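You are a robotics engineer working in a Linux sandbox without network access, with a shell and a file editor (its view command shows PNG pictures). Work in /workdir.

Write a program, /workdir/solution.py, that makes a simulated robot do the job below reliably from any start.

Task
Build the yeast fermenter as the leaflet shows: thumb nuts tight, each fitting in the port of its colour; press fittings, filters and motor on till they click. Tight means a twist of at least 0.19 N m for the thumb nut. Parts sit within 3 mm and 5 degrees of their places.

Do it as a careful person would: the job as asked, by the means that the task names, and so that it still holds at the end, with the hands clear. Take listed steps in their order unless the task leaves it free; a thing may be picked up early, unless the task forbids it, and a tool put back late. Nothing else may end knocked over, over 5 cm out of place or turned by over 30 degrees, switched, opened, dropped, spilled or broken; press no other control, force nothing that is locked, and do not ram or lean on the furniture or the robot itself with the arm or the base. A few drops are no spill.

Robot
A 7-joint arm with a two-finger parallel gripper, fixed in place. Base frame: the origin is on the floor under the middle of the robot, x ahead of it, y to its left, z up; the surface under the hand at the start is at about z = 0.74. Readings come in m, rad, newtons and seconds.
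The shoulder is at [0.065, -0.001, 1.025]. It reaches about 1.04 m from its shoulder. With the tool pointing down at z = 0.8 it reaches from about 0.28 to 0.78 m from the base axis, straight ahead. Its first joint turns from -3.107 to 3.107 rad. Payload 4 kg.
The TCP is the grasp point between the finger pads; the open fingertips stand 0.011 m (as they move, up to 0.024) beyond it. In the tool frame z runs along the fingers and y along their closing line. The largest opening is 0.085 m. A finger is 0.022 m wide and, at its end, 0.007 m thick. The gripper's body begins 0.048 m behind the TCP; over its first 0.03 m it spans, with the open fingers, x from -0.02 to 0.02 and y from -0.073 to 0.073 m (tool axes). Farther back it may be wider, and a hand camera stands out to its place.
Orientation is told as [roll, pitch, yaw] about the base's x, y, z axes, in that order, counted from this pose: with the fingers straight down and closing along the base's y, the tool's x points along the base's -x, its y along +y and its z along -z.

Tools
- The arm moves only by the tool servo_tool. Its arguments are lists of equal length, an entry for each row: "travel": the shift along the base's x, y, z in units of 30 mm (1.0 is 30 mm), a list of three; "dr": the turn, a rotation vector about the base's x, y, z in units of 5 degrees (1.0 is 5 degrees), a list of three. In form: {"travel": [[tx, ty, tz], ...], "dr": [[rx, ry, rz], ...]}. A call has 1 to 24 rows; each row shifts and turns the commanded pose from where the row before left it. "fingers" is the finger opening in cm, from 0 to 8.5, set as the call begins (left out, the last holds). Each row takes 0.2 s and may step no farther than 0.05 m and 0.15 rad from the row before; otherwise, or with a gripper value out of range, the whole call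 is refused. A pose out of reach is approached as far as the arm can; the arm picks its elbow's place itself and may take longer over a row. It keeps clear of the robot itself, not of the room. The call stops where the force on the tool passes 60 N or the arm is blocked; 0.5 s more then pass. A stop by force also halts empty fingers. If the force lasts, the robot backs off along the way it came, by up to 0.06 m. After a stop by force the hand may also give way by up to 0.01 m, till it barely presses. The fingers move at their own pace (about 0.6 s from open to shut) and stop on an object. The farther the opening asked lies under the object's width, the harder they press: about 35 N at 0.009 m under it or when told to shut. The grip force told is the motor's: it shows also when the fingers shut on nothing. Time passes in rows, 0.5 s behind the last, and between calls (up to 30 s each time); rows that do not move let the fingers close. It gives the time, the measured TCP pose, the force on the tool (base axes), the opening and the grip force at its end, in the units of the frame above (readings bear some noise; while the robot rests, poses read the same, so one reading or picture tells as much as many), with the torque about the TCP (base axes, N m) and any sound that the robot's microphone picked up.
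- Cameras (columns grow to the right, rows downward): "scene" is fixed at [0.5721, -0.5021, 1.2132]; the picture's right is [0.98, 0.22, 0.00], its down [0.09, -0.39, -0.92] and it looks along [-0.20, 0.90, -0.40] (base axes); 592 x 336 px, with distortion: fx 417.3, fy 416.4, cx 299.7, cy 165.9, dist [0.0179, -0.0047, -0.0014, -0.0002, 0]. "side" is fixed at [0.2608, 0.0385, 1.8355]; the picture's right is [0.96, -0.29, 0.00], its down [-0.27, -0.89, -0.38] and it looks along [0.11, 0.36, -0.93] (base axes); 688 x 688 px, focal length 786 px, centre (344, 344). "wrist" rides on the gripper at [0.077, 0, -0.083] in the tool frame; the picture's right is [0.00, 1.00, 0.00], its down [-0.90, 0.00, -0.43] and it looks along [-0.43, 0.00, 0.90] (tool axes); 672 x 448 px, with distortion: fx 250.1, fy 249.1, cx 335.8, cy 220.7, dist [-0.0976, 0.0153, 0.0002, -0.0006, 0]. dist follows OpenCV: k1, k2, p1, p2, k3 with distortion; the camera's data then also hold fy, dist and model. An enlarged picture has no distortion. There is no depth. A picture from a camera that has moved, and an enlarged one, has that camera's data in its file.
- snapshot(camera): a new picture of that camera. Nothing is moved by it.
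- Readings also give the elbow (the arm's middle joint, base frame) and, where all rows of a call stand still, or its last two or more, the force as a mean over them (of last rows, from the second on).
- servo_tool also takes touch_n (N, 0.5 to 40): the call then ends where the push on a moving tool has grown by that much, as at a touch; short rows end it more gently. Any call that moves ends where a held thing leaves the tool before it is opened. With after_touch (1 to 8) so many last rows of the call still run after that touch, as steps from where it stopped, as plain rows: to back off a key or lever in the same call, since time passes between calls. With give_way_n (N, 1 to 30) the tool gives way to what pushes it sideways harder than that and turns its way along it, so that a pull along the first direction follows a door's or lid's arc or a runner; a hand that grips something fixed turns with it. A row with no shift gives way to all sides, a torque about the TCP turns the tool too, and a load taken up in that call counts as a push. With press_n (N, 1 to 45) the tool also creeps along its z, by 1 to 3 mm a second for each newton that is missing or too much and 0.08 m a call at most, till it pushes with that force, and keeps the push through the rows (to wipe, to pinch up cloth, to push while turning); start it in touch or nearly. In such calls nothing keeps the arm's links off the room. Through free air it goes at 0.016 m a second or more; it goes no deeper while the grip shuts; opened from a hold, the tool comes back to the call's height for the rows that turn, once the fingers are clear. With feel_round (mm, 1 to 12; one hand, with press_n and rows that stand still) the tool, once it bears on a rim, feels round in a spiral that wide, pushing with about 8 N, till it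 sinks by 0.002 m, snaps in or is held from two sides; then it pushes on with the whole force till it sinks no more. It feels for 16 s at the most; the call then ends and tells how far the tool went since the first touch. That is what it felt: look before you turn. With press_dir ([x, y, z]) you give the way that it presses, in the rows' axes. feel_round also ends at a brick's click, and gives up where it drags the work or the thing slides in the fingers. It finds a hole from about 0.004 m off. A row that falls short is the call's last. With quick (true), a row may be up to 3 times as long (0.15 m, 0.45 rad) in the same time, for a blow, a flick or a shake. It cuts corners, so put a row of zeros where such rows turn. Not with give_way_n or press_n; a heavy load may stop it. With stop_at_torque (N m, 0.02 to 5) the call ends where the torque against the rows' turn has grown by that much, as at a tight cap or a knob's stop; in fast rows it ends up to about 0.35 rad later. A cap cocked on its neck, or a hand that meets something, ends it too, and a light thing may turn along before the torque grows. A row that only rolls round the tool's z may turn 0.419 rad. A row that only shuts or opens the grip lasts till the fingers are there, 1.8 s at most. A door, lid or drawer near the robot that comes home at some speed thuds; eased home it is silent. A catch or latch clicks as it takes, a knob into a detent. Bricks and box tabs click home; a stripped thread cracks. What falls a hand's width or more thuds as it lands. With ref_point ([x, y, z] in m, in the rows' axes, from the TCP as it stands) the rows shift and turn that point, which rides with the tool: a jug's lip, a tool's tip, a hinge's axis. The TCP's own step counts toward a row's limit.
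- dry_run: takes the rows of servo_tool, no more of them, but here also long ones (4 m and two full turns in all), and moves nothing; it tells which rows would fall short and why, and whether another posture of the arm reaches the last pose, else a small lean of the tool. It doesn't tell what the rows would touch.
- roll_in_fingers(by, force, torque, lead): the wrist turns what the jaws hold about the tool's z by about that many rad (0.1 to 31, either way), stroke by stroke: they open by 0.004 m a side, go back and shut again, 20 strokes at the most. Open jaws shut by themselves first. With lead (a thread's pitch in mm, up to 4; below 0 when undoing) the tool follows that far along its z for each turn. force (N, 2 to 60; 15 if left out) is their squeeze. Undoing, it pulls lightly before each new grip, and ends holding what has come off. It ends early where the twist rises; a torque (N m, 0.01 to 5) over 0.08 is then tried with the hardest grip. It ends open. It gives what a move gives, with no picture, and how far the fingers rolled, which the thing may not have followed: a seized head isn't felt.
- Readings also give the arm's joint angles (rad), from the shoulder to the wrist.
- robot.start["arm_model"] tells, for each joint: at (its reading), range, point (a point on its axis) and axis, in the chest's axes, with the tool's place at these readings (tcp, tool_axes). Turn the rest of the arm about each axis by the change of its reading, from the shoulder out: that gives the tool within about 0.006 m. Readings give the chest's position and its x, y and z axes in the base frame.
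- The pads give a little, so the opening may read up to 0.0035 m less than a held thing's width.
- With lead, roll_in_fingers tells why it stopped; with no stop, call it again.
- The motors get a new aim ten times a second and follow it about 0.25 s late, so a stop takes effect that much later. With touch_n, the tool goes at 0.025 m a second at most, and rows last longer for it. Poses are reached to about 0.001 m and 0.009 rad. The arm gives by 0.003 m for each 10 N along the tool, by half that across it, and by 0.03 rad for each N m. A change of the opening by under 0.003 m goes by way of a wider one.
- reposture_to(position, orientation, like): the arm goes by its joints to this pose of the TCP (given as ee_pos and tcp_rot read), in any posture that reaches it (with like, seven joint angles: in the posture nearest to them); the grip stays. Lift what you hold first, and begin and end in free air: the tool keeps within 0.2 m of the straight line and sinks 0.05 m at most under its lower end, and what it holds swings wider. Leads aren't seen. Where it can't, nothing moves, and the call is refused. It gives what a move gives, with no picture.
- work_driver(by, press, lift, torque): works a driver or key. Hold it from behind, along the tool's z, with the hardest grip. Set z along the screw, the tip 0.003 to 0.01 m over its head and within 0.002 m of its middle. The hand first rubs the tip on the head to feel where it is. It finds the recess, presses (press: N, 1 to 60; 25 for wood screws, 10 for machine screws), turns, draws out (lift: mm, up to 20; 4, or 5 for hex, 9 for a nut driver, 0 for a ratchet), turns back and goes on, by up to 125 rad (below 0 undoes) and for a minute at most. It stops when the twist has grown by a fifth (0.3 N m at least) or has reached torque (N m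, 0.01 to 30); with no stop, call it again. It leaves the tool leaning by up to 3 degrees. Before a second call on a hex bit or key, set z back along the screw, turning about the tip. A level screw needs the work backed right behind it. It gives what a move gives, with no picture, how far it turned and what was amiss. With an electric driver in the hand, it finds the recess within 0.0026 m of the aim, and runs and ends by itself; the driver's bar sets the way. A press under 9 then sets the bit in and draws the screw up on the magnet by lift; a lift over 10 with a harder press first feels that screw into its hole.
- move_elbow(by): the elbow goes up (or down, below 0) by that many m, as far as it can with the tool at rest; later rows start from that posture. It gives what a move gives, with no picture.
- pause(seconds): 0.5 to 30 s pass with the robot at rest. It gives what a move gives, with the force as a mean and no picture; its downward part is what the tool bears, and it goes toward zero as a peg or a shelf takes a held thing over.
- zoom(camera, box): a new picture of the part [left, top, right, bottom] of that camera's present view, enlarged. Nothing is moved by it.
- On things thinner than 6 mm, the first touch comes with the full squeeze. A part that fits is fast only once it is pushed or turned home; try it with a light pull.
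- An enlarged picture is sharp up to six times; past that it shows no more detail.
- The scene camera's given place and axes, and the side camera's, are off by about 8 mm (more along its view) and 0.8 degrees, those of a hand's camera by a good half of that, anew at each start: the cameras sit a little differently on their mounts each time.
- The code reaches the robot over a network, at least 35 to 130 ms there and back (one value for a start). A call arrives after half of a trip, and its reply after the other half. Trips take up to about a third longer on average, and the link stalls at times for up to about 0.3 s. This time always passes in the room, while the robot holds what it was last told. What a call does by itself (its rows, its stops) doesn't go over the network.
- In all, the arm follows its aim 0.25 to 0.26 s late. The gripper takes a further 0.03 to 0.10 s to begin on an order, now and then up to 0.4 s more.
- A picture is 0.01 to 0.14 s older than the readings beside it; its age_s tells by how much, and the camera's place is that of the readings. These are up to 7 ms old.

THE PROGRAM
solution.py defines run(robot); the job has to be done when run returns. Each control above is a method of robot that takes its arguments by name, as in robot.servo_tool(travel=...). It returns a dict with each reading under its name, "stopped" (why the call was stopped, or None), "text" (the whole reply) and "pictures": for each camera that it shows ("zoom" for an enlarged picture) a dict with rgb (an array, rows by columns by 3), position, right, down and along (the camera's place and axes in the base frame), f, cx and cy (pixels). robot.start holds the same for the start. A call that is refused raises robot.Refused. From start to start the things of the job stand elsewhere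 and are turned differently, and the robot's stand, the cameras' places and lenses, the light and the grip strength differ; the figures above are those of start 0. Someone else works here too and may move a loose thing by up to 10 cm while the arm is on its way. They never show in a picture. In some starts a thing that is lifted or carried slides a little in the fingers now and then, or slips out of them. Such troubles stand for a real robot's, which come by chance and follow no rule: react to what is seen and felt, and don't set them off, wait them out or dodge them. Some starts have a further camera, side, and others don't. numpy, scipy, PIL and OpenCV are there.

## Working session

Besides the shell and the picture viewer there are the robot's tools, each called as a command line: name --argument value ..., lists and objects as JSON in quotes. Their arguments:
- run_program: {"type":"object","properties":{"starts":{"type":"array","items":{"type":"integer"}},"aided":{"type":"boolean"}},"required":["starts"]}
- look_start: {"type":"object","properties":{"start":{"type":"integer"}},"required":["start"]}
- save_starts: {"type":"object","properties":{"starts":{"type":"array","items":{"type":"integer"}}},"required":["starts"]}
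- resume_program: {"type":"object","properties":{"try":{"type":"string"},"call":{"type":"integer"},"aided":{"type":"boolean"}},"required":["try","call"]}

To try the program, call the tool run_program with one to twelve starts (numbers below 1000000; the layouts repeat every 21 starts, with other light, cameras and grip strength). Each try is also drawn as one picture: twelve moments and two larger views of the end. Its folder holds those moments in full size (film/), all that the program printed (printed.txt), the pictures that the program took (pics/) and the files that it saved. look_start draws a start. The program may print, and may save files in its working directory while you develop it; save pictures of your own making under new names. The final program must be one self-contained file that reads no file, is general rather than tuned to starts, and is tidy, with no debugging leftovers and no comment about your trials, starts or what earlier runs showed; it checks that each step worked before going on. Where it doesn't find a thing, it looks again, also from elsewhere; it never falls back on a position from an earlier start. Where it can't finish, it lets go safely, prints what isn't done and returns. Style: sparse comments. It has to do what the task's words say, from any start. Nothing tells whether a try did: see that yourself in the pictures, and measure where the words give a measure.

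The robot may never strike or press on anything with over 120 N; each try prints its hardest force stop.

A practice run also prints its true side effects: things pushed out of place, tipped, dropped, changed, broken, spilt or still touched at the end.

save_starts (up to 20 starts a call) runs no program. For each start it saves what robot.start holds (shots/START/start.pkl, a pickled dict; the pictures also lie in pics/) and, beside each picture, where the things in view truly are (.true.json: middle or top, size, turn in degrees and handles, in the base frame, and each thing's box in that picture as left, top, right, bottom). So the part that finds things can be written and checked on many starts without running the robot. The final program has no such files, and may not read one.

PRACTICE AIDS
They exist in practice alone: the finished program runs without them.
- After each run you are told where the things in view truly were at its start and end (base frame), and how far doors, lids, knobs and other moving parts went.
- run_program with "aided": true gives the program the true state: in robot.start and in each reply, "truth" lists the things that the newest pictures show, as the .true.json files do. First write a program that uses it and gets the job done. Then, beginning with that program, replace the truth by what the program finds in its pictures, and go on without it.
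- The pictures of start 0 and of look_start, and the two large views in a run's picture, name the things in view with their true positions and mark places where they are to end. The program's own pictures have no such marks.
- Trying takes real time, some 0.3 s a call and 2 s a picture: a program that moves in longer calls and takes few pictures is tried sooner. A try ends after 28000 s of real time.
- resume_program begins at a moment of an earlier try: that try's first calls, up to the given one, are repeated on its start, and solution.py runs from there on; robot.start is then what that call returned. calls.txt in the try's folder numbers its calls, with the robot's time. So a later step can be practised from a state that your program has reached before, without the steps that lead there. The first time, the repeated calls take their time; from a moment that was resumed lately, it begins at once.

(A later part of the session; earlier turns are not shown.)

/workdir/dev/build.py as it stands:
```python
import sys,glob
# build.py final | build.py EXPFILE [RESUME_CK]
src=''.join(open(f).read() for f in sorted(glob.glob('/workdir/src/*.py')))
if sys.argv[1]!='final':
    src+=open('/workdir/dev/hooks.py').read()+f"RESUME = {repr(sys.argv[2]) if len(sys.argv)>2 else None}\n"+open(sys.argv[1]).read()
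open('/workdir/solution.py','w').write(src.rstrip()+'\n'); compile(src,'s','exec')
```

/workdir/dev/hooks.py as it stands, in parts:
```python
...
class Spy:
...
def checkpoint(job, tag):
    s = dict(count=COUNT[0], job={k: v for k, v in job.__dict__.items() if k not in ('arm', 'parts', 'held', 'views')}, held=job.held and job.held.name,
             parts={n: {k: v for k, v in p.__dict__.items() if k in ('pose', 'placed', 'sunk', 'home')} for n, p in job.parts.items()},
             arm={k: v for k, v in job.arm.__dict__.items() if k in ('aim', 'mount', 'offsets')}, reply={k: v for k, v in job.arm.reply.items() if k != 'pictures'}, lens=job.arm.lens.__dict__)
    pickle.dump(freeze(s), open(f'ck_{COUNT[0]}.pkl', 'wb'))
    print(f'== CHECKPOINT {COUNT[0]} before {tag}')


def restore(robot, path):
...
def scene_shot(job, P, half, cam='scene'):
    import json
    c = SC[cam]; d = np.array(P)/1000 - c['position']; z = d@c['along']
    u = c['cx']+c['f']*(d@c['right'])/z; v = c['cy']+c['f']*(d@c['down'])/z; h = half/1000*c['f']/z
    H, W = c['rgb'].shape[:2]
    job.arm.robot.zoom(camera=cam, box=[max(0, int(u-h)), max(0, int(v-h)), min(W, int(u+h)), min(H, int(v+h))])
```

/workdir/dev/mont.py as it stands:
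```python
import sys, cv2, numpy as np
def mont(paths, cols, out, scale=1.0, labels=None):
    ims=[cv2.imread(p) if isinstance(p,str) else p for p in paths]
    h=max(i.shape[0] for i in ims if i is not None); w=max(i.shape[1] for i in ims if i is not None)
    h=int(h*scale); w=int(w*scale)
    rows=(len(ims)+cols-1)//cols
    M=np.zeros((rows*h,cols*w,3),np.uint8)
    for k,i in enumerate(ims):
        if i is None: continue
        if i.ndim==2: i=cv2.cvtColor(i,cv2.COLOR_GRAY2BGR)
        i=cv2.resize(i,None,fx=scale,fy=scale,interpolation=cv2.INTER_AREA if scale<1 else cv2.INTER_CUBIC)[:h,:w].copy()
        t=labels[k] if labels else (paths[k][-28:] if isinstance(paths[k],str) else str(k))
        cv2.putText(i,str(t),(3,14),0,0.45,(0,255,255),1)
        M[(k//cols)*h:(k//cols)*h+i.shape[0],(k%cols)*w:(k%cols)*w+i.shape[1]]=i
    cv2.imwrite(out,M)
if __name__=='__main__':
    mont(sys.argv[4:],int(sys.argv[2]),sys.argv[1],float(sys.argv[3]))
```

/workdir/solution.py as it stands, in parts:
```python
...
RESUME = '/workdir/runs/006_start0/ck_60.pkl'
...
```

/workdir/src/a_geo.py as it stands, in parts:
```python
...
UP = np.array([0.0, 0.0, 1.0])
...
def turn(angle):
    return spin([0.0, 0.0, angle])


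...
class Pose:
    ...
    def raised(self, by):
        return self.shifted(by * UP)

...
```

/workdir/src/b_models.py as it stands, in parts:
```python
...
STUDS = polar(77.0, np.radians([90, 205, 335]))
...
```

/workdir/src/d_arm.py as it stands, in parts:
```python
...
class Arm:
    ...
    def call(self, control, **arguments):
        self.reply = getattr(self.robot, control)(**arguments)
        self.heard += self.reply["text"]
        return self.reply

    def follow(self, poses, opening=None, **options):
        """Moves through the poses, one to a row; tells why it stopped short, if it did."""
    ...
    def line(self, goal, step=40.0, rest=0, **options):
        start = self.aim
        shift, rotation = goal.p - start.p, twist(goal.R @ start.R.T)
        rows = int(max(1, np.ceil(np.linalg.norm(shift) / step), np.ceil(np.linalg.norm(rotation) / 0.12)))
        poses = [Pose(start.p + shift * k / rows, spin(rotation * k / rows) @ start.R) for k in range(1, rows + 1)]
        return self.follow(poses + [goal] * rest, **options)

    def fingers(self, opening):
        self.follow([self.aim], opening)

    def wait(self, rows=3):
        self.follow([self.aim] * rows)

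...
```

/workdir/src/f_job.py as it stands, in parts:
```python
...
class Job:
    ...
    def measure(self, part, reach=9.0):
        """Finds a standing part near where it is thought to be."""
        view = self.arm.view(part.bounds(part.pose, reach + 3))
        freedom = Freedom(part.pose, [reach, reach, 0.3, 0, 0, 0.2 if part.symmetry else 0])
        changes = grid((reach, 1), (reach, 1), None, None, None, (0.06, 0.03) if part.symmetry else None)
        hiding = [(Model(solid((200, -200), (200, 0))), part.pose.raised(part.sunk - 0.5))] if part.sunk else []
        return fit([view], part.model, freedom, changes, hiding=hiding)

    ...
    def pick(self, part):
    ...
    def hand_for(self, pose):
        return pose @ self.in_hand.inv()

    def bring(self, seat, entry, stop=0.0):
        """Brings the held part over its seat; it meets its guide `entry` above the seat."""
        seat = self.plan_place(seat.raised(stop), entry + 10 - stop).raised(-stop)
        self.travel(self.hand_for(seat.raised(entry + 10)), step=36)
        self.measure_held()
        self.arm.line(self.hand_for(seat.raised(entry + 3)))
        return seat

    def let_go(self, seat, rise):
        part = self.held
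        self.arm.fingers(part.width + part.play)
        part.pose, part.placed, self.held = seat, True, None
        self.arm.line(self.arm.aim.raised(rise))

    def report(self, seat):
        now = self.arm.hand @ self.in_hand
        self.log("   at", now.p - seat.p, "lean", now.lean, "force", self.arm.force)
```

View /tmp/m.png

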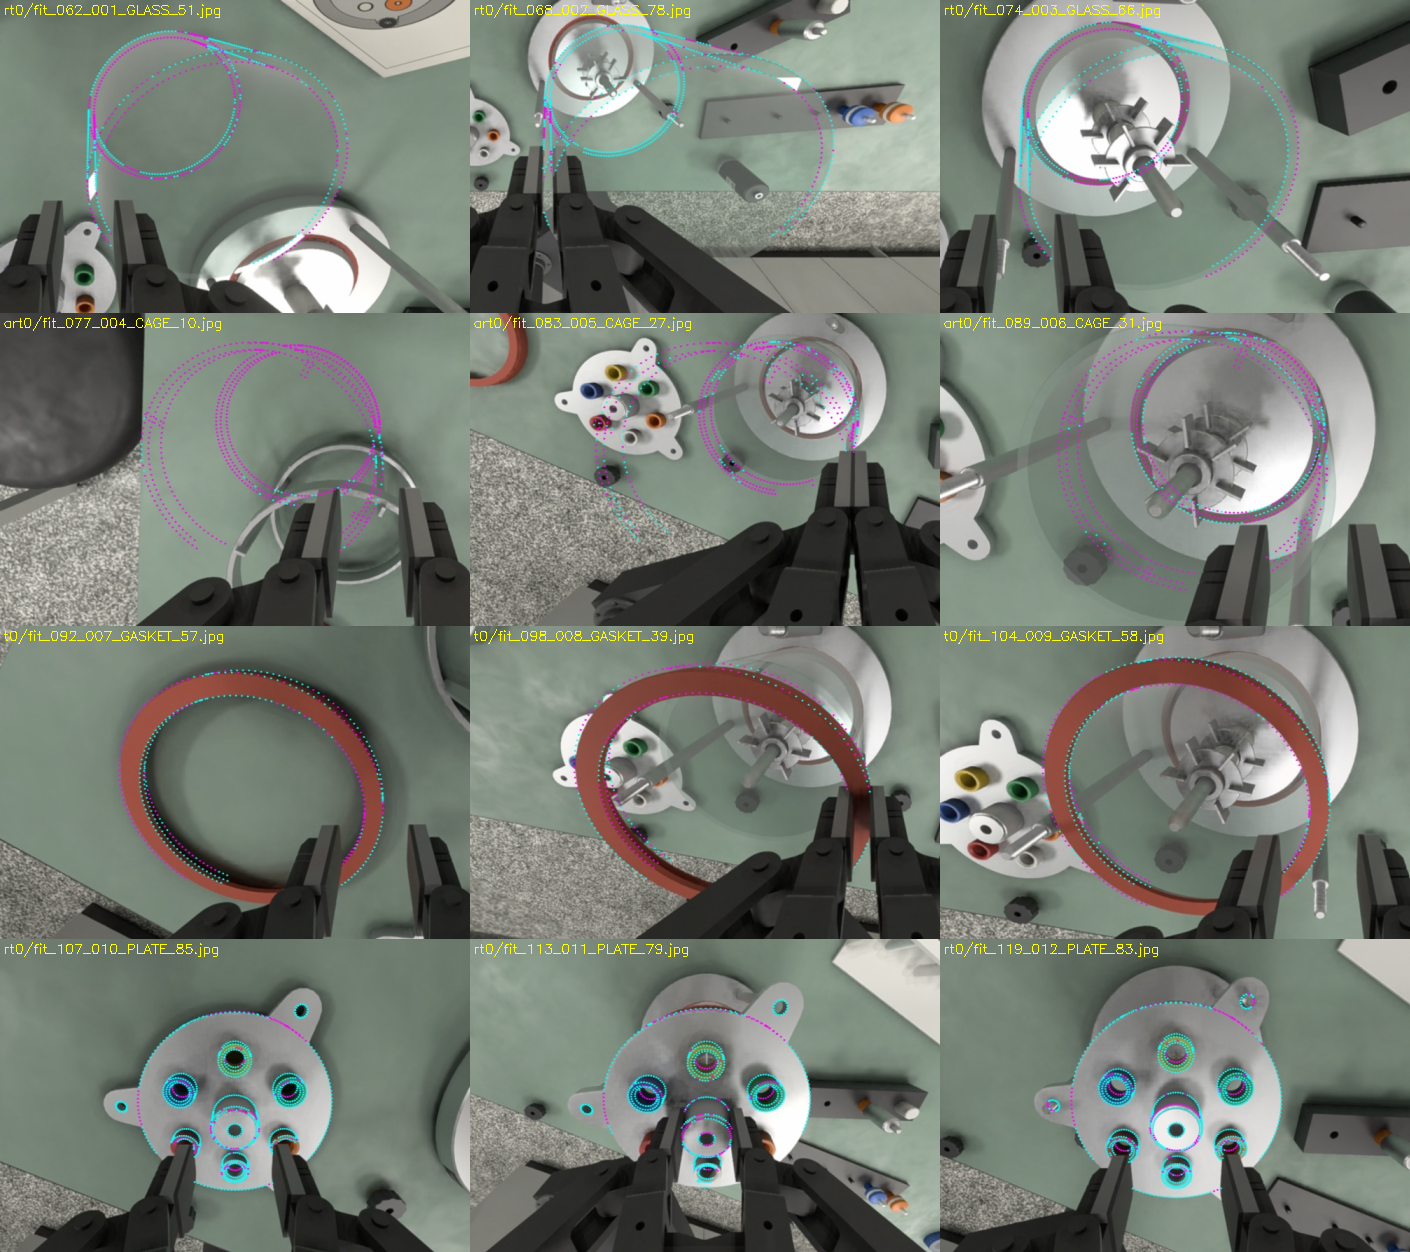

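```bash
cd /workdir; cat > dev/exp2.py <<'E'
SC = pickle.load(open('/workdir/shots/0/start.pkl', 'rb'))['pictures']
def run(robot):
    robot = Spy(robot)
    job = restore(robot, RESUME)
    arm, B = job.arm, job.base
    P = job.parts['plate'].pose
    for k, name in enumerate(['nut 1', 'nut 2', 'nut 3']):
        part = job.parts[name]
        checkpoint(job, name)
        job.pick(part)
        seat = job.bring(Pose(B(STUDS[k]) + 153 * UP), 9, 0)
        scene_shot(job, seat.raised(15).p, 50)
        arm.line(job.hand_for(seat), touch_n=4)
        job.report(seat)
        scene_shot(job, seat.raised(15).p, 50)
        for i in range(4):
            r = arm.call('roll_in_fingers', by=31.0, force=15.0, torque=0.25, lead=1.0)
            print(r['text'][-700:]); print({k: v for k, v in r.items() if k not in ('text', 'pictures')})
            arm.aim = arm.hand
            job.report(seat)
            scene_shot(job, seat.raised(15).p, 50)
            if 'twist' in r['text'] or 'tight' in r['text']: break
        job.let_go(seat, 50)
        p, s = job.measure(part, 4); print('after', name, s, p.p - seat.p)
        break
    checkpoint(job, 'end')
E
python3 dev/build.py dev/exp2.py /workdir/runs/007_start0/ck_120.pkl
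```

```text
(no output)
```

resume_program --try "007_start0" --call 120

```text
start 0: the program ran to its end; ended at 368 s after 21 calls; force stops 0; side effects: none; picture: runs/008_start0/film.png
truly, at the start (base frame, m): stirrer shaft middle [0.497, 0.311, 0.811], turned -17.0 degrees; impeller middle [0.44, 0.197, 0.755], turned -40.0 degrees; impeller middle [0.502, 0.146, 0.755], turned -40.0 degrees; spacer sleeve middle [0.548, 0.108, 0.762], turned -40.0 degrees; glass cylinder middle [0.264, 0.624, 0.8], turned 78.0 degrees; baffle cage middle [0.12, 0.773, 0.79], turned -152.0 degrees; rim gasket middle [-0.019, 0.613, 0.746], turned 8.0 degrees; head plate middle [0.129, 0.486, 0.754], turned -45.0 degrees; thumb nut middle [0.381, 0.279, 0.748], turned 121.0 degrees; thumb nut middle [0.218, 0.37, 0.748], turned -42.0 degrees; thumb nut middle [0.052, 0.401, 0.748], turned -41.0 degrees; acidity probe middle [0.57, 0.494, 0.829], turned -44.0 degrees; oxygen probe middle [0.606, 0.459, 0.829], turned -44.0 degrees; temperature probe middle [0.642, 0.424, 0.829], turned -44.0 degrees; sparger tube middle [0.677, 0.389, 0.829], turned -44.0 degrees; condenser middle [0.549, 0.294, 0.792], turned -17.0 degrees
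truly, at the end (base frame, m): stirrer shaft middle [0.347, 0.432, 0.837], turned 13.0 degrees; impeller middle [0.347, 0.431, 0.811], turned -44.0 degrees; impeller middle [0.347, 0.431, 0.853], turned 15.0 degrees; spacer sleeve middle [0.347, 0.432, 0.832], turned 43.0 degrees; glass cylinder middle [0.347, 0.431, 0.822], turned 48.0 degrees; baffle cage middle [0.116, 0.695, 0.79], turned -151.0 degrees; rim gasket middle [0.346, 0.43, 0.883], turned -21.0 degrees; head plate middle [0.355, 0.441, 0.902], turned -45.0 degrees; thumb nut middle [0.401, 0.486, 0.901], turned -130.0 degrees; thumb nut middle [0.218, 0.37, 0.748], turned -42.0 degrees; thumb nut middle [0.052, 0.401, 0.748], turned -41.0 degrees; acidity probe middle [0.57, 0.494, 0.829], turned -44.0 degrees; oxygen probe middle [0.606, 0.459, 0.829], turned -44.0 degrees; temperature probe middle [0.642, 0.424, 0.829], turned -44.0 degrees; sparger tube middle [0.677, 0.389, 0.829], turned -44.0 degrees; condenser middle [0.549, 0.294, 0.792], turned -17.0 degrees
, 1.3158]
chest position: [0.0001, -0.0003, 1.0247]
chest axes: [[1.0, 0.0, 0.0], [0.0, 1.0, 0.0], [0.0, 0.0, 1.0]]
fingers rolled: 15.533
strokes: 6
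{'stopped': None, 'time_s': 302.1, 'ee_pos': [0.4012, 0.4863, 0.9211], 'tcp_rot': [0.0, -0.012, 0.948], 'force': [-0.1, 0.4, 0.8], 'mean force': [0.0, 0.35, -0.01], 'ft_torque': [-0.03, 0.02, 0.03], 'grip_width': 0.037, 'finger_force': 0.1, 'joint angles': [1.204, 0.798, 0.525, 1.136, -0.384, 1.29, -2.906], 'elbow': [0.1762, 0.2804, 1.3158], 'chest position': [0.0001, -0.0003, 1.0247], 'chest axes': [[1.0, 0.0, 0.0], [0.0, 1.0, 0.0], [0.0, 0.0, 1.0]], 'fingers rolled': 15.533, 'strokes': 6}
   at [0.289 0.796 1.173] lean 0.007740541565967382 force [ 0.    0.35 -0.01]
  #137 t=366/728 roll_0 {'by': 31.0, 'force': 15.0, 'torque': 0.25, 'lead': 1.0} p=[400.9, 485.9, 920.0] F=[0.19, 0.18, 0.15] T=[-0.01, 0.06, 0.01] w=37.0/0 j3,7=0.5,-2.7 the twist at the wrist rose to the torque asked for ['fingers rolled: 9.198', 'strokes: 7', 'stopped: the twist at the wrist rose to the torque asked for']
time_s: 366.0
ee_pos: [0.4009, 0.4859, 0.92]
tcp_rot: [-0.019, -0.004, 1.142]
force: [-0.7, 0.2, 1.0]
mean force: [0.19, 0.18, 0.15]
ft_torque: [-0.01, 0.06, 0.01]
grip_width: 0.037
finger_force: 0.0
joint angles: [1.192, 0.794, 0.478, 1.129, -0.332, 1.285, -2.749]
elbow: [0.178, 0.2789, 1.3179]
chest position: [0.0001, -0.0003, 1.0247]
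chest axes: [[1.0, 0.0, 0.0], [0.0, 1.0, 0.0], [0.0, 0.0, 1.0]]
fingers rolled: 9.198
strokes: 7
stopped: the twist at the wrist rose to the torque asked for
{'stopped': 'the twist at the wrist rose to the torque asked for', 'time_s': 366.0, 'ee_pos': [0.4009, 0.4859, 0.92], 'tcp_rot': [-0.019, -0.004, 1.142], 'force': [-0.7, 0.2, 1.0], 'mean force': [0.19, 0.18, 0.15], 'ft_torque': [-0.01, 0.06, 0.01], 'grip_width': 0.037, 'finger_force': 0.0, 'joint angles': [1.192, 0.794, 0.478, 1.129, -0.332, 1.285, -2.749], 'elbow': [0.178, 0.2789, 1.3179], 'chest position': [0.0001, -0.0003, 1.0247], 'chest axes': [[1.0, 0.0, 0.0], [0.0, 1.0, 0.0], [0.0, 0.0, 1.0]], 'fingers rolled': 9.198, 'strokes': 7}
   at [0.299 0.019 0.075] lean 0.017031392820363894 force [0.19 0.18 0.15]
  #139 t=367/731 servo1 {'fingers': 4.15} p=[400.9, 485.9, 919.9] F=[0.03, -0.03, 0.15] T=[0.02, 0.03, 0.0] w=41.7/0 j3,7=0.5,-2.7  
  #140 t=368/732 servo2 {} p=[401.1, 485.6, 970.4] F=[1.0, 0.8, 0.3] T=[-0.05, 0.0, -0.02] w=41.7/0 j3,7=0.5,-2.8  
after nut 1 0.6363477110862732 [ 0.186 -0.342  0.067]
== CHECKPOINT 141 before end
```

```bash
cd /workdir; grep -E "^  #|^   at|seen|held|after" runs/008_start0/printed.txt | cut -c1-330; ls runs/008_start0/pics | tail -30; python3 dev/mont.py /tmp/m.png 4 0.5 runs/008_start0/fit_*.jpg $(ls runs/008_start0/pics/*zoom.png | tail -8)
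```

```text
  #121 t=159/115 servo10 {'fingers': 4.15} p=[381.2, 278.1, 807.0] F=[0.3, -0.3, 0.1] T=[0.0, 0.02, -0.01] w=41.4/0 j3,7=0.4,0.4  
seen nut 1 0.7310354709625244 [381.35  278.529 740.145] [ 0.35  -0.471  0.145] roll 0.06988600163464209 tilt 0.0
  #123 t=160/118 servo1 {} p=[380.9, 278.4, 783.9] F=[0.1, -0.8, 0.7] T=[0.01, -0.01, -0.01] w=41.4/0 j3,7=0.4,0.5  
  #124 t=161/119 servo1 {'touch_n': 8} p=[381.5, 278.4, 768.2] F=[-0.1, 0.5, -0.3] T=[-0.01, -0.04, 0.02] w=41.4/0 j3,7=0.4,0.5  
  #125 t=163/121 servo1 {'fingers': 0.0} p=[381.6, 278.1, 767.8] F=[-0.19, -0.08, -0.26] T=[-0.02, 0.03, 0.02] w=25.0/34 j3,7=0.4,0.5  
  #126 t=163/122 servo1 {} p=[380.3, 278.7, 788.4] F=[-0.5, 0.6, -0.9] T=[0.0, 0.0, 0.02] w=25.0/35 j3,7=0.4,0.5  
  #127 t=167/128 servo14 {} p=[400.8, 486.3, 939.8] F=[0.2, 0.5, -0.2] T=[0.0, 0.02, 0.0] w=25.0/35 j3,7=0.5,0.0  
held nut 1 0.7302341461181641 [-0.18   0.031 -0.726] [0.    0.005 0.   ]
  #129 t=168/131 servo1 {} p=[400.8, 486.1, 932.0] F=[0.2, -0.4, -0.4] T=[0.03, 0.01, 0.01] w=25.0/35 j3,7=0.4,0.0  
  #131 t=169/135 servo1 {'touch_n': 4} p=[401.3, 485.8, 925.8] F=[0.5, 0.5, -0.9] T=[0.02, 0.03, 0.03] w=24.6/35 j3,7=0.5,0.0 stopped in row 1: the force on the tool changed by as much a 
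   at [ 0.178 -0.012  5.87 ] lean 0.006516018632397732 force [ 0.5  0.5 -0.9]
  #133 t=230/276 roll_0 {'by': 31.0, 'force': 15.0, 'torque': 0.25, 'lead': 1.0} p=[400.9, 485.6, 923.5] F=[0.06, 0.1, -0.25] T=[0.03, 0.01, -0.03] w=37.0/0 j3,7=0.6,-3.0  ['fingers rolled: 15.708', 'strokes: 6']
   at [ 0.039 -0.016  3.572] lean 0.005484075912908244 force [ 0.06  0.1  -0.25]
  #135 t=302/503 roll_0 {'by': 31.0, 'force': 15.0, 'torque': 0.25, 'lead': 1.0} p=[401.2, 486.3, 921.1] F=[0.0, 0.35, -0.01] T=[-0.03, 0.02, 0.03] w=37.0/0 j3,7=0.5,-2.9  ['fingers rolled: 15.533', 'strokes: 6']
   at [0.289 0.796 1.173] lean 0.007740541565967382 force [ 0.    0.35 -0.01]
  #137 t=366/728 roll_0 {'by': 31.0, 'force': 15.0, 'torque': 0.25, 'lead': 1.0} p=[400.9, 485.9, 920.0] F=[0.19, 0.18, 0.15] T=[-0.01, 0.06, 0.01] w=37.0/0 j3,7=0.5,-2.7 the twist at the wrist rose to the torque asked for ['fingers rolled: 9.198', 'strokes: 7', 'stopped: the twist at the wrist rose to the torque asked for']
   at [0.299 0.019 0.075] lean 0.017031392820363894 force [0.19 0.18 0.15]
  #139 t=367/731 servo1 {'fingers': 4.15} p=[400.9, 485.9, 919.9] F=[0.03, -0.03, 0.15] T=[0.02, 0.03, 0.0] w=41.7/0 j3,7=0.5,-2.7  
  #140 t=368/732 servo2 {} p=[401.1, 485.6, 970.4] F=[1.0, 0.8, 0.3] T=[-0.05, 0.0, -0.02] w=41.7/0 j3,7=0.5,-2.8  
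after nut 1 0.6363477110862732 [ 0.186 -0.342  0.067]
145_zoom.json
145_zoom.png
148_zoom.json
148_zoom.png
154_zoom.json
154_zoom.png
157_zoom.json
157_zoom.png
159_zoom.json
159_zoom.png
162_zoom.json
162_zoom.png
165_zoom.json
165_zoom.png
168_zoom.json
168_zoom.png
171_zoom.json
171_zoom.png
```

View /tmp/m.png

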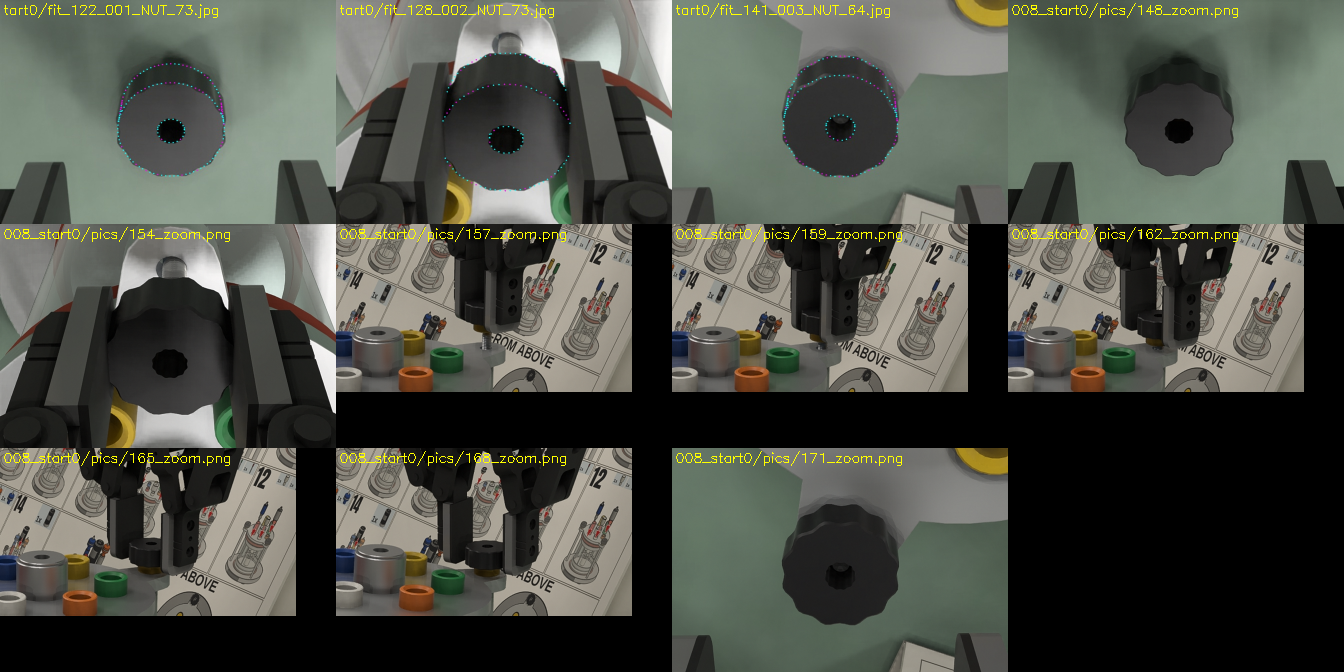

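```bash
cd /workdir; nproc; cat > dev/exp2.py <<'E'
SC = pickle.load(open('/workdir/shots/0/start.pkl', 'rb'))['pictures']
def roll(arm, by, step=0.4, lead=0, **k):
    n = int(np.ceil(abs(by) / step)); a = arm.aim
    return arm.follow([a] * lead + [Pose(a.p, a.R @ turn(by * i / n)) for i in range(1, n + 1)], **k)
def run(robot):
    robot = Spy(robot)
    job = restore(robot, RESUME)
    arm, B = job.arm, job.base
    for k, name in enumerate(['nut 1', 'nut 2', 'nut 3']):
        part = job.parts[name]
        checkpoint(job, name)
        job.pick(part)
        seat = job.bring(Pose(B(STUDS[k]) + 153.5 * UP), 9, 0)
        arm.line(job.hand_for(seat), touch_n=4)
        job.report(seat)
        left = ((arm.hand @ job.in_hand).p[2] - seat.p[2] - 0.9) * 2 * np.pi
        while left > 0:
            by = min(left, arm.reply['joint angles'][6] + 2.8)
            roll(arm, by, press_n=3.0, stop_at_torque=0.12)
            left -= by
            job.report(seat)
            roll(arm, arm.reply['joint angles'][6] - 2.8, opening=34, lead=2)
            if left > 0: arm.fingers(21)
        if k == 2:
            checkpoint(job, 'tighten')
            arm.fingers(0)
            for i in range(14):
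                roll(arm, 0.4, step=0.2, press_n=2.0, stop_at_torque=0.25)
                if arm.reply['stopped']: break
            if not arm.reply['stopped']:
                roll(arm, arm.reply['joint angles'][6] - 2.8, opening=34, lead=2); arm.fingers(0)
                for i in range(14):
                    roll(arm, 0.4, step=0.2, press_n=2.0, stop_at_torque=0.25)
                    if arm.reply['stopped'] or abs(arm.reply['ft_torque'][2]) > 0.25: break
            arm.wait(); arm.wait()
        job.let_go(seat, 50)
        p, s = job.measure(part, 4); print('after', name, s, p.p - seat.p)
        scene_shot(job, B.raised(150).p, 90)
    checkpoint(job, 'end')
E
python3 dev/build.py dev/exp2.py /workdir/runs/007_start0/ck_120.pkl
```

```text
2
```

resume_program --try "007_start0" --call 120

```text
start 0: the program ran to its end; ended at 544 s after 152 calls; force stops 0; side effects: none; picture: runs/009_start0/film.png
truly, at the start (base frame, m): stirrer shaft middle [0.497, 0.311, 0.811], turned -17.0 degrees; impeller middle [0.44, 0.197, 0.755], turned -40.0 degrees; impeller middle [0.502, 0.146, 0.755], turned -40.0 degrees; spacer sleeve middle [0.548, 0.108, 0.762], turned -40.0 degrees; glass cylinder middle [0.264, 0.624, 0.8], turned 78.0 degrees; baffle cage middle [0.12, 0.773, 0.79], turned -152.0 degrees; rim gasket middle [-0.019, 0.613, 0.746], turned 8.0 degrees; head plate middle [0.129, 0.486, 0.754], turned -45.0 degrees; thumb nut middle [0.381, 0.279, 0.748], turned 121.0 degrees; thumb nut middle [0.218, 0.37, 0.748], turned -42.0 degrees; thumb nut middle [0.052, 0.401, 0.748], turned -41.0 degrees; acidity probe middle [0.57, 0.494, 0.829], turned -44.0 degrees; oxygen probe middle [0.606, 0.459, 0.829], turned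 -44.0 degrees; temperature probe middle [0.642, 0.424, 0.829], turned -44.0 degrees; sparger tube middle [0.677, 0.389, 0.829], turned -44.0 degrees; condenser middle [0.549, 0.294, 0.792], turned -17.0 degrees
truly, at the end (base frame, m): impeller middle [0.346, 0.431, 0.811], turned -44.0 degrees; impeller middle [0.346, 0.431, 0.853], turned 15.0 degrees; spacer sleeve middle [0.346, 0.431, 0.832], turned 43.0 degrees; glass cylinder middle [0.347, 0.431, 0.822], turned 48.0 degrees; baffle cage middle [0.116, 0.695, 0.79], turned -151.0 degrees; rim gasket middle [0.346, 0.43, 0.879], turned -21.0 degrees; head plate middle [0.354, 0.439, 0.9], turned -45.0 degrees; thumb nut middle [0.401, 0.486, 0.903], turned 121.0 degrees; thumb nut middle [0.274, 0.458, 0.901], turned -145.0 degrees; thumb nut middle [0.373, 0.359, 0.903], turned -175.0 degrees; acidity probe middle [0.57, 0.494, 0.829], turned -44.0 degrees; oxygen probe middle [0.606, 0.459, 0.829], turned -44.0 degrees; temperature probe middle [0.642, 0.424, 0.829], turned -44.0 degrees; sparger tube middle [0.677, 0.389, 0.829], turned -44.0 degrees; condenser middle [0.549, 0.294, 0.792], turned -17.0 degrees; port stopper middle [0.602, 0.278, 0.772], turned -17.0 degrees
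3  
  #255 t=525/1613 servo2 {'press_n': 2.0, 'stop_at_torque': 0.25} p=[373.3, 358.1, 917.6] F=[0.1, -4.0, 3.1] T=[-0.01, 0.03, 0.06] w=24.0/35 j3,7=-1.3,1.0  
  #256 t=526/1623 servo2 {'press_n': 2.0, 'stop_at_torque': 0.25} p=[373.2, 358.0, 917.6] F=[0.1, -3.9, 1.2] T=[0.01, 0.04, 0.03] w=24.0/34 j3,7=-1.2,0.7  
  #257 t=528/1634 servo2 {'press_n': 2.0, 'stop_at_torque': 0.25} p=[373.1, 357.9, 917.2] F=[-1.3, -4.6, 2.7] T=[0.12, -0.49, 0.02] w=24.0/35 j3,7=-1.1,0.3  
  #258 t=529/1644 servo2 {'press_n': 2.0, 'stop_at_torque': 0.25} p=[373.0, 357.9, 917.0] F=[-2.1, -2.7, 2.3] T=[-0.05, -0.62, 0.01] w=24.0/34 j3,7=-1.0,-0.0  
  #259 t=530/1657 servo2 {'press_n': 2.0, 'stop_at_torque': 0.25} p=[372.9, 358.0, 916.8] F=[-1.8, -3.3, 0.9] T=[-0.15, -0.31, 0.06] w=24.4/35 j3,7=-0.9,-0.3  
  #260 t=531/1671 servo2 {'press_n': 2.0, 'stop_at_torque': 0.25} p=[373.2, 358.2, 917.5] F=[-1.0, -1.9, 3.0] T=[-0.56, -0.41, 0.03] w=24.4/35 j3,7=-0.7,-0.7  
  #261 t=532/1683 servo2 {'press_n': 2.0, 'stop_at_torque': 0.25} p=[373.2, 358.2, 917.7] F=[-0.3, -2.3, 3.2] T=[-0.61, -0.17, 0.09] w=24.4/35 j3,7=-0.6,-1.0  
  #262 t=534/1696 servo2 {'press_n': 2.0, 'stop_at_torque': 0.25} p=[373.2, 358.1, 917.6] F=[0.8, -1.8, 2.1] T=[-0.54, 0.06, 0.0] w=24.4/35 j3,7=-0.5,-1.3  
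  #263 t=535/1708 servo2 {'press_n': 2.0, 'stop_at_torque': 0.25} p=[373.1, 357.9, 917.6] F=[-1.8, -2.7, 0.6] T=[-0.27, 0.04, 0.06] w=24.4/35 j3,7=-0.4,-1.7  
  #264 t=536/1720 servo2 {'press_n': 2.0, 'stop_at_torque': 0.25} p=[373.0, 357.8, 917.6] F=[-0.8, -2.9, 2.4] T=[-0.07, 0.07, 0.02] w=24.2/35 j3,7=-0.3,-2.0  
  #265 t=537/1731 servo2 {'press_n': 2.0, 'stop_at_torque': 0.25} p=[372.8, 357.8, 917.4] F=[-2.4, -3.7, 0.8] T=[0.02, -0.29, 0.01] w=24.2/35 j3,7=-0.2,-2.3  
  #266 t=538/1739 servo2 {'press_n': 2.0, 'stop_at_torque': 0.25} p=[372.5, 357.7, 917.3] F=[-2.2, -4.0, 0.6] T=[-0.16, -0.48, 0.02] w=24.2/35 j3,7=-0.1,-2.7  
  #267 t=540/1749 servo3 {} p=[372.5, 357.7, 917.3] F=[-1.98, -4.57, 0.83] T=[-0.14, -0.47, -0.01] w=24.2/35 j3,7=-0.1,-2.7  
  #268 t=541/1759 servo3 {} p=[372.6, 357.7, 917.3] F=[-1.96, -4.47, 0.74] T=[-0.06, -0.43, 0.0] w=24.2/35 j3,7=-0.1,-2.7  
  #269 t=542/1769 servo1 {'fingers': 4.15} p=[372.5, 357.8, 917.3] F=[-0.14, -0.32, 0.31] T=[0.03, 0.02, 0.06] w=41.9/0 j3,7=-0.1,-2.7  
  #270 t=543/1770 servo2 {} p=[373.7, 359.9, 967.3] F=[-0.9, -0.2, 0.2] T=[-0.01, -0.02, 0.01] w=41.9/0 j3,7=-0.0,-2.7  
after nut 3 0.6500149965286255 [-0.56   0.232  0.246]
== CHECKPOINT 272 before end
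```

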